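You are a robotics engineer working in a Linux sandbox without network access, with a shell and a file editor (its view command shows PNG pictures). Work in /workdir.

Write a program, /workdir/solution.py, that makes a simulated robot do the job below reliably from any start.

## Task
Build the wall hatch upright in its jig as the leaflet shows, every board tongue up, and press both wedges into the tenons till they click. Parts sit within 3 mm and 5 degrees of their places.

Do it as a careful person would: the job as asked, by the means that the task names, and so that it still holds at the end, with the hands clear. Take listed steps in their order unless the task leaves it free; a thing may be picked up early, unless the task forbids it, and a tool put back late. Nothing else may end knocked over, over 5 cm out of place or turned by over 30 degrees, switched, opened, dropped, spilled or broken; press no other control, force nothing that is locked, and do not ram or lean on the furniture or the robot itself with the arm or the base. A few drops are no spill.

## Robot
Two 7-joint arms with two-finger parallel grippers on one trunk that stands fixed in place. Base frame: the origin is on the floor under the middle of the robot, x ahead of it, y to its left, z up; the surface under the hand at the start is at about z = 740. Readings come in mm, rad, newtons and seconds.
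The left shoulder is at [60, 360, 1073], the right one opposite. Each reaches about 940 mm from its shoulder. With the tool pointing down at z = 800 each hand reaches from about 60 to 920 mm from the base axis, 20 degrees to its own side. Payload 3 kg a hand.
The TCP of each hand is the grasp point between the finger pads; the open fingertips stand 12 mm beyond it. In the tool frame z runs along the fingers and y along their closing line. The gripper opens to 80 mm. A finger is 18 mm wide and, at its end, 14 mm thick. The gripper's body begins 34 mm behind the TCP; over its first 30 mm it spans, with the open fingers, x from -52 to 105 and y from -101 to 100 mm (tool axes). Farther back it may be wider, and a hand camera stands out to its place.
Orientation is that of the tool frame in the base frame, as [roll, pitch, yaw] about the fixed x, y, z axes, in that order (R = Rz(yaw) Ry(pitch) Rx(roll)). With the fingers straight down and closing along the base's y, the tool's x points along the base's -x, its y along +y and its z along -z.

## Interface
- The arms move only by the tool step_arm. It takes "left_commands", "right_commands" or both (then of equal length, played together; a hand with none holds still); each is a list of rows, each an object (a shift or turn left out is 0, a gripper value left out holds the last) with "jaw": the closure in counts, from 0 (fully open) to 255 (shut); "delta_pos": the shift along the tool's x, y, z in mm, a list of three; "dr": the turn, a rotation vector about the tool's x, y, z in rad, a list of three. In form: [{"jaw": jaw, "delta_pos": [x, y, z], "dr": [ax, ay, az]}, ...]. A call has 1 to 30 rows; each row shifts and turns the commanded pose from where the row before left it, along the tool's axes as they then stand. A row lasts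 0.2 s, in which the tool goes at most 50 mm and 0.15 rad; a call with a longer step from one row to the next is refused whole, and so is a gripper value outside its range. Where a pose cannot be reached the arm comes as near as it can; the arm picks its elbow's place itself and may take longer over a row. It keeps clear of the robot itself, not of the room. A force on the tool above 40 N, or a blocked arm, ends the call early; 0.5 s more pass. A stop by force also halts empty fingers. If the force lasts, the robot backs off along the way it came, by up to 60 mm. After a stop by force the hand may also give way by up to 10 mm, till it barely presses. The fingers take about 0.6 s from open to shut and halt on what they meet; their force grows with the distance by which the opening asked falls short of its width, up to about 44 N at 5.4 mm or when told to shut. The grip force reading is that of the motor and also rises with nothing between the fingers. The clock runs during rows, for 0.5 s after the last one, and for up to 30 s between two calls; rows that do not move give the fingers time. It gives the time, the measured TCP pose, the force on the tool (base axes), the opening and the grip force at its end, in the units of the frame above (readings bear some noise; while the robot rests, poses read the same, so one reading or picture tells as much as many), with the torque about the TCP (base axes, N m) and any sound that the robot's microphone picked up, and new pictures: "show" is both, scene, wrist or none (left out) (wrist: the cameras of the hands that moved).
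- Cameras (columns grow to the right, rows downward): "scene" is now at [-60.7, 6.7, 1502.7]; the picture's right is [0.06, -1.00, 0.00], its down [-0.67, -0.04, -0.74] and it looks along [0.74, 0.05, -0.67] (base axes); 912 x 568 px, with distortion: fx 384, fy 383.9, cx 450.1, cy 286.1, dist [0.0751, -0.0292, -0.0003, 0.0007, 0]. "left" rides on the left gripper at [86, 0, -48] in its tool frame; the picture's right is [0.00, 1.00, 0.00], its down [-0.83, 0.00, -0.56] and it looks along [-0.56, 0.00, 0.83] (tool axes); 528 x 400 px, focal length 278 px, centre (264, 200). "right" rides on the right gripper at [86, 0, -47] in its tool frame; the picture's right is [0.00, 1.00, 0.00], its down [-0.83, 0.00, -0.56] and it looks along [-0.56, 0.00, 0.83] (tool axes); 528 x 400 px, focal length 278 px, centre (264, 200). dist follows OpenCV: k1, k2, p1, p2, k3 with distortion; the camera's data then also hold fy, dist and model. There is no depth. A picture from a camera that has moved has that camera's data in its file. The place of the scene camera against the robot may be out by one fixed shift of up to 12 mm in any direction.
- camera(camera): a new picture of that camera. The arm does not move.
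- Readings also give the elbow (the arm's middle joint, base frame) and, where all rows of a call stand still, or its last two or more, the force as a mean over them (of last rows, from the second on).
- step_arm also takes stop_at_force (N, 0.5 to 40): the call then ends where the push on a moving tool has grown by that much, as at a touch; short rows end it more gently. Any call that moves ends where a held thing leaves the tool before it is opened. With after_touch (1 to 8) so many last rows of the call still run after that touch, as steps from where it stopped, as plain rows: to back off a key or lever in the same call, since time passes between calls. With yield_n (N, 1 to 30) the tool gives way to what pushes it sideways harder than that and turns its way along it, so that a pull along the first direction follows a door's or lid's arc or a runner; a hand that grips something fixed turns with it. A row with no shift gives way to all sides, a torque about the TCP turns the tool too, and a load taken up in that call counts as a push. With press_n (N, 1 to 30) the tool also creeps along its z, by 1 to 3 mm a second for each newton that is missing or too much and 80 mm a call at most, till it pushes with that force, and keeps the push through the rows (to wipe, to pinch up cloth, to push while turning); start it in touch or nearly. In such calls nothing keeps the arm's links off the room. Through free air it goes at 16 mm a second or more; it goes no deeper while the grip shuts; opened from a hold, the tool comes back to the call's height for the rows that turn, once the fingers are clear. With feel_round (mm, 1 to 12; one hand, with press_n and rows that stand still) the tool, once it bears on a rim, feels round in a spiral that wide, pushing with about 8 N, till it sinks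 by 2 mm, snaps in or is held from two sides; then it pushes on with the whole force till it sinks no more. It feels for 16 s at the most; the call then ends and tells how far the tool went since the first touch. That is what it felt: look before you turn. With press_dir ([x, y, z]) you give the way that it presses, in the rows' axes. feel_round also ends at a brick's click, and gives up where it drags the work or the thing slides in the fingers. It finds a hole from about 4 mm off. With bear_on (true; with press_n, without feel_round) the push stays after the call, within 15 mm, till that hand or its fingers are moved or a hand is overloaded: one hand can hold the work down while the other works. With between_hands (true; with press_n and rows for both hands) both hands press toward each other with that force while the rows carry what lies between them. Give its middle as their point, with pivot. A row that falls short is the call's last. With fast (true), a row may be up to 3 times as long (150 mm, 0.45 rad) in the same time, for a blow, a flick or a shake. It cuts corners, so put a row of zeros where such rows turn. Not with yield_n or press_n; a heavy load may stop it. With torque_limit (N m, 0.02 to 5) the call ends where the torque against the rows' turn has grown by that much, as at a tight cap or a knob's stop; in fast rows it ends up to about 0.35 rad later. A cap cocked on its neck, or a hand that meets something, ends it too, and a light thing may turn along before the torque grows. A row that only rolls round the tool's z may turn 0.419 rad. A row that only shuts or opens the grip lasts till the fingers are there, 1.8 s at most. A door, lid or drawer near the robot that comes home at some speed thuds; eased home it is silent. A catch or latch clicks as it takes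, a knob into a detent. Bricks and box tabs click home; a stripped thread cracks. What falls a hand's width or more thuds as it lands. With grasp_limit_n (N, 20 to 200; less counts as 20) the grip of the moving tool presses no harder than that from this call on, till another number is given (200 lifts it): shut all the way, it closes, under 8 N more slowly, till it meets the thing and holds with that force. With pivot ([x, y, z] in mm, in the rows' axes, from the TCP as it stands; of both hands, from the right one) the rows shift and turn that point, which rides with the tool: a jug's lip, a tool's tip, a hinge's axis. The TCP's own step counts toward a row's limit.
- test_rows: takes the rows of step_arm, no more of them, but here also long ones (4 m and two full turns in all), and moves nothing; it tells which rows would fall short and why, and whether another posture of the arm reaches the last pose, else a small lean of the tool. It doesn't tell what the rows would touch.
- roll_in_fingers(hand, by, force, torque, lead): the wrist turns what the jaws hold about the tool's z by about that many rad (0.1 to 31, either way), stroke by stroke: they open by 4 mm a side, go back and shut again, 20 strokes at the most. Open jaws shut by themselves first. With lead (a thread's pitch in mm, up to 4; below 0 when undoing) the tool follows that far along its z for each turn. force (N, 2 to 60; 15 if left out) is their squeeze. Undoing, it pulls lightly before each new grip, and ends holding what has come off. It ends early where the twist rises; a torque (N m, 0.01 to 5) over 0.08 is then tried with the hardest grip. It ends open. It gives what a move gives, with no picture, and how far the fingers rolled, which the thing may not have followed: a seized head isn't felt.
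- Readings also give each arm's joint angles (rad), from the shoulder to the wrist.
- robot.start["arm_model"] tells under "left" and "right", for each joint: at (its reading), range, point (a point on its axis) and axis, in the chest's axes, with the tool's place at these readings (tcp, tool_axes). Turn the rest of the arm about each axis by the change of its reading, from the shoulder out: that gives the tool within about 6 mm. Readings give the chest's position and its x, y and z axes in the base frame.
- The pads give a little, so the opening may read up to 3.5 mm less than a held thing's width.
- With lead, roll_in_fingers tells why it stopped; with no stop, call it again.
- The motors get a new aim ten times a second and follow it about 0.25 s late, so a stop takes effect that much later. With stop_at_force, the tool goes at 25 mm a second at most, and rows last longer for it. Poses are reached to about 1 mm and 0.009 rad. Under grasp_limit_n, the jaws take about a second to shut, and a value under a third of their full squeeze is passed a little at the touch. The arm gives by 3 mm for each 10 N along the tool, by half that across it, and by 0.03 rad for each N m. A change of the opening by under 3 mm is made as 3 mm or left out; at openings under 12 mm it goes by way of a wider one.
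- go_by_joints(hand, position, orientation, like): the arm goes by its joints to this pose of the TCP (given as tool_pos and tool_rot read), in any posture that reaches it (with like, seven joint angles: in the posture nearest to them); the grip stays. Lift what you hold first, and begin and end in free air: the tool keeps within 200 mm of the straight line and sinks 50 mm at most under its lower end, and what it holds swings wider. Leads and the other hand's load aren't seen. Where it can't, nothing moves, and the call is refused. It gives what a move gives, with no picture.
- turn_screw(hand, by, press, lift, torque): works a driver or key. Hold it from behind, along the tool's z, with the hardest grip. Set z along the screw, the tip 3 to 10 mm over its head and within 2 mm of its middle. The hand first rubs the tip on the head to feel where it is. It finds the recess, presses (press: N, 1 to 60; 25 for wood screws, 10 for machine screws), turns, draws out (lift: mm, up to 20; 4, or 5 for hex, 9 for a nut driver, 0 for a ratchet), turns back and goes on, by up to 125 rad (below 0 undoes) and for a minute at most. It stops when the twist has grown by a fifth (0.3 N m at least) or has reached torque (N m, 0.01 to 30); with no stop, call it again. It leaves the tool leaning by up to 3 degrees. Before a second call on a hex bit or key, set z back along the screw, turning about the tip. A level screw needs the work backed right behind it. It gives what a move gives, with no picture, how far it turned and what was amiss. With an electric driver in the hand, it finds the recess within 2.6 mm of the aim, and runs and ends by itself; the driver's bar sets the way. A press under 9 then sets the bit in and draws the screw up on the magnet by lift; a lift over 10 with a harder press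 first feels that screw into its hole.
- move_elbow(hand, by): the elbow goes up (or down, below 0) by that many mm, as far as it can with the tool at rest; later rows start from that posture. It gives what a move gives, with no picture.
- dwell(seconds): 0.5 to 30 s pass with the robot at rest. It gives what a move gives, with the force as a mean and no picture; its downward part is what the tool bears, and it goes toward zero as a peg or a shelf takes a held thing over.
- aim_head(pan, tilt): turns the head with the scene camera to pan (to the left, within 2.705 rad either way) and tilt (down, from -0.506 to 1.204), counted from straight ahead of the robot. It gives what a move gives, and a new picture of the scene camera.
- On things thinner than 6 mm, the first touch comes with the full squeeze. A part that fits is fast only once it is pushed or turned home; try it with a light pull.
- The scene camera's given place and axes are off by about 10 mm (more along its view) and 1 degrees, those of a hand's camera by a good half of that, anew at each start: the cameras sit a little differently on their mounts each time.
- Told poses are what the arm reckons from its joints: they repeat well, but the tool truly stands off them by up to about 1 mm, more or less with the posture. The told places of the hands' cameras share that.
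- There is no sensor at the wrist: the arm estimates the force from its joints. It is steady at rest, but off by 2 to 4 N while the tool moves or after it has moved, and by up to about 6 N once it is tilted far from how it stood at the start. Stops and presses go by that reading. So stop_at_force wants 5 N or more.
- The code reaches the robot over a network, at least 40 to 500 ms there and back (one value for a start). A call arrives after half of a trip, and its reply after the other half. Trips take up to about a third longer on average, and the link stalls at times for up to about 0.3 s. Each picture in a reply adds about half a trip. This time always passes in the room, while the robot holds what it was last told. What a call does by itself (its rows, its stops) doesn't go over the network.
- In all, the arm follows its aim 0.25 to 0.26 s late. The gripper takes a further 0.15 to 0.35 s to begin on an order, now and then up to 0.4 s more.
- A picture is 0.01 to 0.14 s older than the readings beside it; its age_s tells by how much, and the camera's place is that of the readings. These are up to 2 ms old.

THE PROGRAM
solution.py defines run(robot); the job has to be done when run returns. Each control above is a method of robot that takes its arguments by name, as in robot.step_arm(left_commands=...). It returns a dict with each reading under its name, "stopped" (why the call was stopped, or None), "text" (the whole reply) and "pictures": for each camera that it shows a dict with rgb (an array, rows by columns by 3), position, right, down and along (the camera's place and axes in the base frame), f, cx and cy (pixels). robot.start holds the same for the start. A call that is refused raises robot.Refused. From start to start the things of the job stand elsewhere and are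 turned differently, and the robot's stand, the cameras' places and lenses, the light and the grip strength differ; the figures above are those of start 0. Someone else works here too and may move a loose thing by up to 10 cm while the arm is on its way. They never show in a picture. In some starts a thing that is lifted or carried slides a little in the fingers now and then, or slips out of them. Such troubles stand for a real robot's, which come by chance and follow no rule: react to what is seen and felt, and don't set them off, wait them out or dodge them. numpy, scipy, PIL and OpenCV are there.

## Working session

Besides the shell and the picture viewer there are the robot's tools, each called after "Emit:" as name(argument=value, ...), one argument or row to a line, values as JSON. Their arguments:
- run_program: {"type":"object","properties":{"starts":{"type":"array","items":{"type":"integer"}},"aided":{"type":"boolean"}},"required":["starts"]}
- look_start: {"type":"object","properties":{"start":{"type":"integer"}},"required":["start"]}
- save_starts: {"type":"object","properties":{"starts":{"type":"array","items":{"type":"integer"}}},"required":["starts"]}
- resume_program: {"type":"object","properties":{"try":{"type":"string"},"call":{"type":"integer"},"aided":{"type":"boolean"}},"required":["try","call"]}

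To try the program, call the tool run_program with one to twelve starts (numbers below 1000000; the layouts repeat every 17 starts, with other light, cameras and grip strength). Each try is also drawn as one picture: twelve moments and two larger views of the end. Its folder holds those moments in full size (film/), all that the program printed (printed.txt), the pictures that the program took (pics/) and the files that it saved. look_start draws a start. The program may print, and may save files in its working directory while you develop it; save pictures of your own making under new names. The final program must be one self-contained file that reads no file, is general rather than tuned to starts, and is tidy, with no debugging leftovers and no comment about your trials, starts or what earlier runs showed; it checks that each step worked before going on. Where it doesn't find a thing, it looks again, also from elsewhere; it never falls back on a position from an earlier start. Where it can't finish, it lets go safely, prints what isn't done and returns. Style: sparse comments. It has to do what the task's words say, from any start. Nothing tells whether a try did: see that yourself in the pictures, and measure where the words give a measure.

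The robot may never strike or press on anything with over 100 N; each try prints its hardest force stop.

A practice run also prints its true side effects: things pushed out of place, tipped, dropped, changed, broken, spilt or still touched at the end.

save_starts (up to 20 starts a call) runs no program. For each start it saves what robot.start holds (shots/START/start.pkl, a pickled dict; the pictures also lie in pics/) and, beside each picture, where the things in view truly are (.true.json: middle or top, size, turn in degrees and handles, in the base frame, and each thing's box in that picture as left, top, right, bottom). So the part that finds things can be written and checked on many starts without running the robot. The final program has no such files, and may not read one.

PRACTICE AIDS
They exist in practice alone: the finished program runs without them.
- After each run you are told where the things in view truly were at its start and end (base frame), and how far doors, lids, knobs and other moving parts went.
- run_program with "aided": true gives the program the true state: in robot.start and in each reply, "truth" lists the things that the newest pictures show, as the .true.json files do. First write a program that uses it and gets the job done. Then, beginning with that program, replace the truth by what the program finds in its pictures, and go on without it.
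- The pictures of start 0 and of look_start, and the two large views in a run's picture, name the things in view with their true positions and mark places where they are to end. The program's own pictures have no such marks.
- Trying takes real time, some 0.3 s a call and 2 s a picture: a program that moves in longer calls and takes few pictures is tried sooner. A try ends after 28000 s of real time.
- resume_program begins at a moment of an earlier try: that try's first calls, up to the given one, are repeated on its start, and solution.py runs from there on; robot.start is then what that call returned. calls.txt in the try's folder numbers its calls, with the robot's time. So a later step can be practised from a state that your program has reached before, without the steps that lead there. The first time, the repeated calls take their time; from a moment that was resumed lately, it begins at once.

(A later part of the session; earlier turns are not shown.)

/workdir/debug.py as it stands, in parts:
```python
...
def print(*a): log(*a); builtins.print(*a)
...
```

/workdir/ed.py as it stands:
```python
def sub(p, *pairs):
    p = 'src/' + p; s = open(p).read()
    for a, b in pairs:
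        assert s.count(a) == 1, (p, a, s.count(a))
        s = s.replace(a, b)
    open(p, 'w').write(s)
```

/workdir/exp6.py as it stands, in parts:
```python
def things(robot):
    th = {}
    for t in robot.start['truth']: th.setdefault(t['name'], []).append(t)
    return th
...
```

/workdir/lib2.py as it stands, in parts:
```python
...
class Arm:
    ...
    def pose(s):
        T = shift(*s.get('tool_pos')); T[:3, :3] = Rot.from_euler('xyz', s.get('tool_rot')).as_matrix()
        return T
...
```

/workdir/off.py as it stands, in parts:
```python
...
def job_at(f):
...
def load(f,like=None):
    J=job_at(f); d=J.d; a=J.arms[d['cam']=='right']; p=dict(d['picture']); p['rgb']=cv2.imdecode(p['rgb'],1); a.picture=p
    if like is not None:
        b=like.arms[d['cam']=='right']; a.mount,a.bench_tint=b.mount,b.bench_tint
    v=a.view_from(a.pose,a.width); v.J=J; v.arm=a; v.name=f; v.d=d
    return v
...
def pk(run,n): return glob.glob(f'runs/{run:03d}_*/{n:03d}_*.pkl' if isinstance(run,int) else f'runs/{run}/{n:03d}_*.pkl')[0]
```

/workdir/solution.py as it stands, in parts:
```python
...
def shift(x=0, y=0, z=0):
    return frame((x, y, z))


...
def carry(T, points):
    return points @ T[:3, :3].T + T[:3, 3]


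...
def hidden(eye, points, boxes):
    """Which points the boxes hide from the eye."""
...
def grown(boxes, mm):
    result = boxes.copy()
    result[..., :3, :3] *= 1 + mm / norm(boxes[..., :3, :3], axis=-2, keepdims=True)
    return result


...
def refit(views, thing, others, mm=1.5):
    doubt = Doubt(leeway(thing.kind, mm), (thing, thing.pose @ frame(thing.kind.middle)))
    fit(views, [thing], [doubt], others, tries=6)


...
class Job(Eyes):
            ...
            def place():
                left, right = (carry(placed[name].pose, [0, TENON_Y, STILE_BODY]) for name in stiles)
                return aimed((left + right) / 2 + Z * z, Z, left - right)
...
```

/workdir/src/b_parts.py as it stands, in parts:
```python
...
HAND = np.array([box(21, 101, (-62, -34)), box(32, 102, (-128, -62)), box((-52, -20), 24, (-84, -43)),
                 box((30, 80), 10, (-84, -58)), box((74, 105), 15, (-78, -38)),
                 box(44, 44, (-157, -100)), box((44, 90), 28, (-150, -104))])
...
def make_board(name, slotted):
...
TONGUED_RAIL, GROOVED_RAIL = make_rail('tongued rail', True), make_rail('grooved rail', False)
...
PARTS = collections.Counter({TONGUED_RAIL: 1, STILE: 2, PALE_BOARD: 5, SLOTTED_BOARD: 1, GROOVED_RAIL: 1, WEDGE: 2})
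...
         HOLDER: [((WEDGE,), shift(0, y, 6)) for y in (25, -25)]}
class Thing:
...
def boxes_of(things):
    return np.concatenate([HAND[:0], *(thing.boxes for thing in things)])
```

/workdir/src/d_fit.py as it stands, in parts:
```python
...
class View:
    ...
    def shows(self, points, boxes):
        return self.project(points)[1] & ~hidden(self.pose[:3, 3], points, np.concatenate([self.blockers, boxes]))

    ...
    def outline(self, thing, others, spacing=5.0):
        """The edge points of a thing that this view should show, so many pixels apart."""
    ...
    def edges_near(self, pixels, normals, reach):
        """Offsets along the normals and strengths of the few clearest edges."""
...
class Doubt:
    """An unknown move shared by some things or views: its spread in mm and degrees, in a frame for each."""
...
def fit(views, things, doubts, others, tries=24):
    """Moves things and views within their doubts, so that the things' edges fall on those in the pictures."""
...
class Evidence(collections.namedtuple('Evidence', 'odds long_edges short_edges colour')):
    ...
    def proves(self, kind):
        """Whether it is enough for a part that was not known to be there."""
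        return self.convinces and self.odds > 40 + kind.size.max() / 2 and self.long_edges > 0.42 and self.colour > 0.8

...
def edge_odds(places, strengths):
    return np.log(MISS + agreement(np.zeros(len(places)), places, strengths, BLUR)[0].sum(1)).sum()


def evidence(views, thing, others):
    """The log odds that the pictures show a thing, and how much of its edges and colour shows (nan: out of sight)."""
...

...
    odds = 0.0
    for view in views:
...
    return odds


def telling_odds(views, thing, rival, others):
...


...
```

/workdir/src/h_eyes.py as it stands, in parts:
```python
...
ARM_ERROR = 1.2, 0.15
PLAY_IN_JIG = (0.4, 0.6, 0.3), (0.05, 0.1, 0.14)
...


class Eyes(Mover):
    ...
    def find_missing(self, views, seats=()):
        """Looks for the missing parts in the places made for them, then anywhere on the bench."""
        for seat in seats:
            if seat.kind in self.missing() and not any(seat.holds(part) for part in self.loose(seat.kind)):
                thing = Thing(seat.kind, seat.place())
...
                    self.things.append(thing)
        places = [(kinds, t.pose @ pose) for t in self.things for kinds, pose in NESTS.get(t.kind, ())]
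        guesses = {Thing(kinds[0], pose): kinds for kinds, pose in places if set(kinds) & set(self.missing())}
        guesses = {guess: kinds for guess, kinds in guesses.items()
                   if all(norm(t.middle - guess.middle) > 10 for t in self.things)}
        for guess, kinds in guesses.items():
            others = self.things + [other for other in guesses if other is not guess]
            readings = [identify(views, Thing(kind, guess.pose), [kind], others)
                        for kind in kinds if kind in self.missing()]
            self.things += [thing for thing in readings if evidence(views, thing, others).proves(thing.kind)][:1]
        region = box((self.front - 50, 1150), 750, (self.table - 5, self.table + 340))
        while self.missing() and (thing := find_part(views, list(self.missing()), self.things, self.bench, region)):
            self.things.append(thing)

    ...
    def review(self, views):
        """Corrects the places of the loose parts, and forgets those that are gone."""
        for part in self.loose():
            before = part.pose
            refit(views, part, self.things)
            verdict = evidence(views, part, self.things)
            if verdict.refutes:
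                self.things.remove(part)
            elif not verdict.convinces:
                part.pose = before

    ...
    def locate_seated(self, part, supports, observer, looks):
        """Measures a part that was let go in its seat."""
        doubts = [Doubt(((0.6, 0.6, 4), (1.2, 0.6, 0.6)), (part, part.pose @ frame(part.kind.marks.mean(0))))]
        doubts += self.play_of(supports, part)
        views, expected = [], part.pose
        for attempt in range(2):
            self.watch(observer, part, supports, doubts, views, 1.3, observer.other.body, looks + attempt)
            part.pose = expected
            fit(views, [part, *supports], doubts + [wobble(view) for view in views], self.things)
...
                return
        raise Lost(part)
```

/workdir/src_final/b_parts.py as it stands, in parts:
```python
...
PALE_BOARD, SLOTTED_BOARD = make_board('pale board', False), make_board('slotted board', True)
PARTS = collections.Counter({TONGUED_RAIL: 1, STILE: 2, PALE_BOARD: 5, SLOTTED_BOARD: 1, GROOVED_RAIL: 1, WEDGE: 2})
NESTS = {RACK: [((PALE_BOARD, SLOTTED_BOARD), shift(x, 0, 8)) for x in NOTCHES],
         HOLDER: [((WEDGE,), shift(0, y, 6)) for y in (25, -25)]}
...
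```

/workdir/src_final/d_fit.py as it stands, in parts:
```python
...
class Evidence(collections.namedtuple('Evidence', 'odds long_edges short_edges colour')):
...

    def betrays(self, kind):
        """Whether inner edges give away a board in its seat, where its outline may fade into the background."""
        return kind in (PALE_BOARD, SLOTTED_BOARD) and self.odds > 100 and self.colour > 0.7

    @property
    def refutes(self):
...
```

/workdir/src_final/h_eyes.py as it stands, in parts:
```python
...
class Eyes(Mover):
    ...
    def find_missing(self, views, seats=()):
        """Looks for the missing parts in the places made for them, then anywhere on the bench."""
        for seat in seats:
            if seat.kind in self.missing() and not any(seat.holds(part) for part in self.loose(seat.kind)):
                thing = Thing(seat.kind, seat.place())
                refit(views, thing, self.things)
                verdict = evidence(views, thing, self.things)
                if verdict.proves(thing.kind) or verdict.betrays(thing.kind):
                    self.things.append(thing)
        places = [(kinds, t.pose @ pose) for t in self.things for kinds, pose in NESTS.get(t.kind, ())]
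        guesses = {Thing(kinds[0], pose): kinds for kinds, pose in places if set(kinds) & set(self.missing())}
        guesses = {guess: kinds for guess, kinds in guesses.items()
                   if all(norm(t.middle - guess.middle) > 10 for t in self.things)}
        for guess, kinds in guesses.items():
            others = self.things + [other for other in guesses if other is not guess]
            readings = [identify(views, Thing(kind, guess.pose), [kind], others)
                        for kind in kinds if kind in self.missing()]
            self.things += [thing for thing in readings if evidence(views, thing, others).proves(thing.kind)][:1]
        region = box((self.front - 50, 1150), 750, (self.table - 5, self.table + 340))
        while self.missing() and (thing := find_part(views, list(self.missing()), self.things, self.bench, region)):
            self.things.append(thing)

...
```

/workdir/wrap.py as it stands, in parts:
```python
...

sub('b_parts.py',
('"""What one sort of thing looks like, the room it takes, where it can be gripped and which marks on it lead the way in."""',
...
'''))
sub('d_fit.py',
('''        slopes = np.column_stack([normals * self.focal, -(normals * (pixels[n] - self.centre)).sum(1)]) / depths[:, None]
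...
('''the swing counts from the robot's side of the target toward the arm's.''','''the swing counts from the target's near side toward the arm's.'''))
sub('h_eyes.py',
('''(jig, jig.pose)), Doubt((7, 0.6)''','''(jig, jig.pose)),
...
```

View /workdir/v/a.png

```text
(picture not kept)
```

```bash
cd /workdir && md5sum solution.py && diff -r src src_final && echo same && cp solution.py solution_16of16.py.bak && cp -r src src_bak8 && grep -n "betrays" src/* debug.py && python - <<'EOF'
from ed import sub
sub('d_fit.py',
("""    def betrays(self, kind):
        \"\"\"Whether inner edges give away a board in its seat, where its outline may fade into the background.\"\"\"
        return kind in (PALE_BOARD, SLOTTED_BOARD) and self.odds > 100 and self.colour > 0.7

""",""),
("""def telling_odds(views, thing, rival, others):
    \"\"\"The log odds that the pictures show those edges of a thing that a rival reading of it lacks.\"\"\"
    odds, theirs = 0.0, carry(rival.pose, rival.kind.points)
    for view in views:
        line = view.outline(thing, others, 2.5)
        own = np.array([norm(theirs - point, axis=1).min() > 1.6 for point in line.points], bool)
        if own.any():
            odds += edge_odds(*view.edges_near(line.pixels[own], line.normals[own], 3))
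    return odds


""",""))
open('src/d_fit.py','a').write('''

def partial_odds(views, thing, others, choose, spacing=5.0):
    """The log odds that the pictures show those of a thing's edge points that choose(eye, points) picks."""
    odds = 0.0
    for view in views:
        line = view.outline(thing, others, spacing)
        if len(line.points) and (n := choose(view.pose[:3, 3], line.points)).any():
            odds += edge_odds(*view.edges_near(line.pixels[n], line.normals[n], 3))
    return odds


def telling_odds(views, thing, rival, others):
    """The same for the edges that a rival reading of the thing lacks."""
    theirs = carry(rival.pose, rival.kind.points)
    return partial_odds(views, thing, others, lambda _, points: norm(points[:, None] - theirs, axis=2).min(1) > 1.6, 2.5)


def tops_stack(views, board, others):
    """Whether a board shows above those below it, though its outline may fade into the background."""
    behind = grown(boxes_of(t for t in others if t is not board), 3)
    odds = partial_odds(views, board, others, lambda eye, points: ~hidden(eye, 3 * points - 2 * eye, behind))
    return odds > 30 and evidence(views, board, others).colour > 0.7
''')
sub('d_fit.py',("""    return partial_odds(views, thing, others, lambda _, points: norm(points[:, None] - theirs, axis=2).min(1) > 1.6, 2.5)
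""","""    return partial_odds(views, thing, others, lambda _, ours: norm(ours[:, None] - theirs, axis=2).min(1) > 1.6, 2.5)
"""))
sub('b_parts.py',
("""PALE_BOARD, SLOTTED_BOARD = make_board(""","""BOARDS = PALE_BOARD, SLOTTED_BOARD = make_board("""),
("[((PALE_BOARD, SLOTTED_BOARD), shift(x, 0, 8))","[(BOARDS, shift(x, 0, 8))"))
sub('h_eyes.py',
("""                refit(views, thing, self.things)
                verdict = evidence(views, thing, self.things)
                if verdict.proves(thing.kind) or verdict.betrays(thing.kind):
                    self.things.append(thing)
""","""                fit(views, [thing], [Doubt(PLAY_IN_SEAT, (thing, thing.pose))], self.things, tries=6)
                if (tops_stack(views, thing, self.things) if thing.kind in BOARDS
                        else evidence(views, thing, self.things).proves(thing.kind)):
                    self.things.append(thing)
"""),
("PLAY_IN_JIG = (0.4, 0.6, 0.3), (0.05, 0.1, 0.14)\n","PLAY_IN_JIG = (0.4, 0.6, 0.3), (0.05, 0.1, 0.14)\nPLAY_IN_SEAT = (0.8, 0.8, 2), (1.2, 0.6, 0.6)\n"),
("""            verdict = evidence(views, part, self.things)
            if verdict.convinces or verdict.betrays(part.kind):
                return
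""","""            if (tops_stack(views, part, self.things) if part.kind in BOARDS
                    else evidence(views, part, self.things).convinces):
                return
"""))
EOF
awk 'length>120{print FILENAME": "FNR}' src/*; ./build.sh final; python -c "import solution"; cp solution_16of16.py.bak solution.py
export OMP_NUM_THREADS=1 OPENBLAS_NUM_THREADS=1
cat > t56.py <<'EOF'
from rp import *
import re
# the seat test of find_missing on logged searches, for every kind; truth from the aided runs
for f in sorted(glob.glob(sys.argv[1])):
    run=f.split('/')[1]; on=False; groups=[]
    for l in open(f):
        if l.startswith('>'):
            on='look_round' in l
            if on: groups.append([])
        m=re.match(r'\s*(\d+) shot',l)
        if on and m: groups[-1].append(int(m[1]))
    for g in groups[:30]:
        if len(g)<2: continue
        J=job_at(pk(run,g[0])); vs=[load(pk(run,n)) for n in g]
        step=next(st for st in J.steps if any(s.name not in J.placed for s in st))
        for seat in step:
            if seat.name in J.placed: continue
            mid=carry(seat.place(),seat.kind.middle)
            if not any(v.shows(mid[None],HAND[:0])[0] for v in vs): continue
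            filled=any(norm(mid-u['centre'])<8 for v in vs for u in v.d['truth'] or [])
            t=Thing(seat.kind,seat.place()); fit(vs,[t],[Doubt(PLAY_IN_SEAT,(t,t.pose))],J.things,tries=6); e=evidence(vs,t,J.things)
            new=tops_stack(vs,t,J.things) if t.kind in BOARDS else e.proves(t.kind)
            u=Thing(seat.kind,seat.place()); refit(vs,u,J.things); e2=evidence(vs,u,J.things)
            old=e2.proves(u.kind) or u.kind in BOARDS and e2.odds>100 and e2.colour>.7
            print('filled' if filled else 'empty',seat.kind.name.split()[-1],'old',int(old),'new',int(new),run,g[0],'%d %.2f %.2f %.2f'%e,flush=True)
EOF
python t56.py 'runs/029*/log.txt' > v/f_a.txt & python t56.py 'runs/030*/log.txt' > v/f_b.txt; wait; cat v/f_a.txt v/f_b.txt | awk '{print $1,$2,$3,$4,$5,$6}' | sort | uniq -c; cat v/f_?.txt | grep "^filled.*new 0" | grep -v wedge; cat v/f_?.txt | grep "^empty.*new 1"
```

```text
b10b1ab724329e161da4bab41bc5cf93  solution.py
same
src/d_fit.py:202:    def betrays(self, kind):
src/h_eyes.py:95:                if verdict.proves(thing.kind) or verdict.betrays(thing.kind):
src/h_eyes.py:277:            if verdict.convinces or verdict.betrays(part.kind):
      7 empty board old 0 new 0
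      3 empty board old 1 new 0
      3 empty rail old 0 new 0
      3 empty stile old 0 new 0
     17 empty wedge old 0 new 0
     55 filled board old 1 new 1
      2 filled rail old 0 new 0
      1 filled rail old 0 new 1
      7 filled rail old 1 new 1
      5 filled stile old 0 new 0
      8 filled stile old 1 new 1
      7 filled wedge old 0 new 0
     12 filled wedge old 1 new 1
filled rail old 0 new 0 029_start105 605 80 0.48 nan 1.00
filled rail old 0 new 0 029_start113 805 64 0.40 0.25 1.00
filled stile old 0 new 0 030_start105 169 631 0.54 0.20 1.00
filled stile old 0 new 0 030_start111 158 0 nan nan nan
filled stile old 0 new 0 030_start111 183 70 nan 0.30 nan
filled stile old 0 new 0 030_start112 143 0 nan nan nan
filled stile old 0 new 0 030_start112 166 81 0.56 nan nan
```

```bash
cd /workdir && ls && md5sum solution.py solution_16of16.py.bak && cat build.sh && wc -l src/* && diff -r src src_final
```

```text
K0.pkl
__pycache__
ana.py
ba.pkl
ba1.py
ba2.py
ba3.py
build.sh
data.py
debug.py
ed.py
ev.py
ev_pick.pkl
exp1.py
exp2.py
exp3.py
exp4.py
exp5.py
exp6.py
exp7.py
exp8.py
fake.py
fits.pkl
fo.py
kin.py
lc.py
lc.sh
lg.sh
lib0.py
lib1.py
lib2.py
meas.py
mem.txt
mkresume.py
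mont.py
mounts.pkl
mounts2.pkl
off.py
pics
resume.py
rp.py
runs
sh.py
shots
show.py
simik.py
solution.py
solution_16of16.py.bak
src
src_bak1
src_bak2
src_bak3
src_bak4
src_bak5
src_bak6
src_bak7
src_bak8
src_final
start0
stub.py
t1.py
t10.py
t11.py
t12.py
t13.py
t14.py
t15.py
t16.py
t2.py
t20.py
t21.py
t22.py
t23.py
t24.py
t25.py
t26.py
t27.py
t3.py
t30.py
t31.py
t32.py
t33.py
t34.py
t35.py
t36.py
t37.py
t38.py
t39.py
t4.py
t40.py
t41.py
t42.py
t43.py
t44.py
t45.py
t46.py
t47.py
t48.py
t49.py
t5.py
t50.py
t51.py
t52.py
t53.py
t54.py
t55.py
t56.py
t6.py
t7.py
t8.py
t9.py
tints.pkl
tools.py
torture.py
torture2.py
tracks.pkl
v
wp.py
wrap.py
b10b1ab724329e161da4bab41bc5cf93  solution.py
b10b1ab724329e161da4bab41bc5cf93  solution_16of16.py.bak
#!/bin/bash
# build.sh [extra files]: development build; build.sh final: the program alone
cd /workdir
if [ "$1" = final ]; then cat src/[a-z]_*.py > solution.py; else cat src/[a-z]_*.py debug.py "$@" > solution.py; fi
python -m py_compile solution.py; python -m pyflakes solution.py 2>/dev/null | head
   125 src/a_geo.py
   215 src/b_parts.py
   199 src/c_arm.py
   249 src/d_fit.py
   253 src/e_find.py
   379 src/f_plan.py
    58 src/g_move.py
   280 src/h_eyes.py
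   281 src/i_job.py
  2039 total
diff -r src/b_parts.py src_final/b_parts.py
184c184
< BOARDS = PALE_BOARD, SLOTTED_BOARD = make_board('pale board', False), make_board('slotted board', True)
---
> PALE_BOARD, SLOTTED_BOARD = make_board('pale board', False), make_board('slotted board', True)
186c186
< NESTS = {RACK: [(BOARDS, shift(x, 0, 8)) for x in NOTCHES],
---
> NESTS = {RACK: [((PALE_BOARD, SLOTTED_BOARD), shift(x, 0, 8)) for x in NOTCHES],
diff -r src/d_fit.py src_final/d_fit.py
201a202,205
>     def betrays(self, kind):
>         """Whether inner edges give away a board in its seat, where its outline may fade into the background."""
>         return kind in (PALE_BOARD, SLOTTED_BOARD) and self.odds > 100 and self.colour > 0.7
> 
210a215,225
> def telling_odds(views, thing, rival, others):
>     """The log odds that the pictures show those edges of a thing that a rival reading of it lacks."""
>     odds, theirs = 0.0, carry(rival.pose, rival.kind.points)
>     for view in views:
>         line = view.outline(thing, others, 2.5)
>         own = np.array([norm(theirs - point, axis=1).min() > 1.6 for point in line.points], bool)
>         if own.any():
>             odds += edge_odds(*view.edges_near(line.pixels[own], line.normals[own], 3))
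>     return odds
> 
> 
227,249d241
< 
< 
< def partial_odds(views, thing, others, choose, spacing=5.0):
<     """The log odds that the pictures show those of a thing's edge points that choose(eye, points) picks."""
<     odds = 0.0
<     for view in views:
<         line = view.outline(thing, others, spacing)
<         if len(line.points) and (n := choose(view.pose[:3, 3], line.points)).any():
<             odds += edge_odds(*view.edges_near(line.pixels[n], line.normals[n], 3))
<     return odds
< 
< 
< def telling_odds(views, thing, rival, others):
<     """The same for the edges that a rival reading of the thing lacks."""
<     theirs = carry(rival.pose, rival.kind.points)
<     return partial_odds(views, thing, others, lambda _, ours: norm(ours[:, None] - theirs, axis=2).min(1) > 1.6, 2.5)
< 
< 
< def tops_stack(views, board, others):
<     """Whether a board shows above those below it, though its outline may fade into the background."""
<     behind = grown(boxes_of(t for t in others if t is not board), 3)
<     odds = partial_odds(views, board, others, lambda eye, points: ~hidden(eye, 3 * points - 2 * eye, behind))
<     return odds > 30 and evidence(views, board, others).colour > 0.7
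diff -r src/h_eyes.py src_final/h_eyes.py
10d9
< PLAY_IN_SEAT = (0.8, 0.8, 2), (1.2, 0.6, 0.6)
94,96c93,95
<                 fit(views, [thing], [Doubt(PLAY_IN_SEAT, (thing, thing.pose))], self.things, tries=6)
<                 if (tops_stack(views, thing, self.things) if thing.kind in BOARDS
<                         else evidence(views, thing, self.things).proves(thing.kind)):
---
>                 refit(views, thing, self.things)
>                 verdict = evidence(views, thing, self.things)
>                 if verdict.proves(thing.kind) or verdict.betrays(thing.kind):
277,278c276,277
<             if (tops_stack(views, part, self.things) if part.kind in BOARDS
<                     else evidence(views, part, self.things).convinces):
---
>             verdict = evidence(views, part, self.things)
>             if verdict.convinces or verdict.betrays(part.kind):
```

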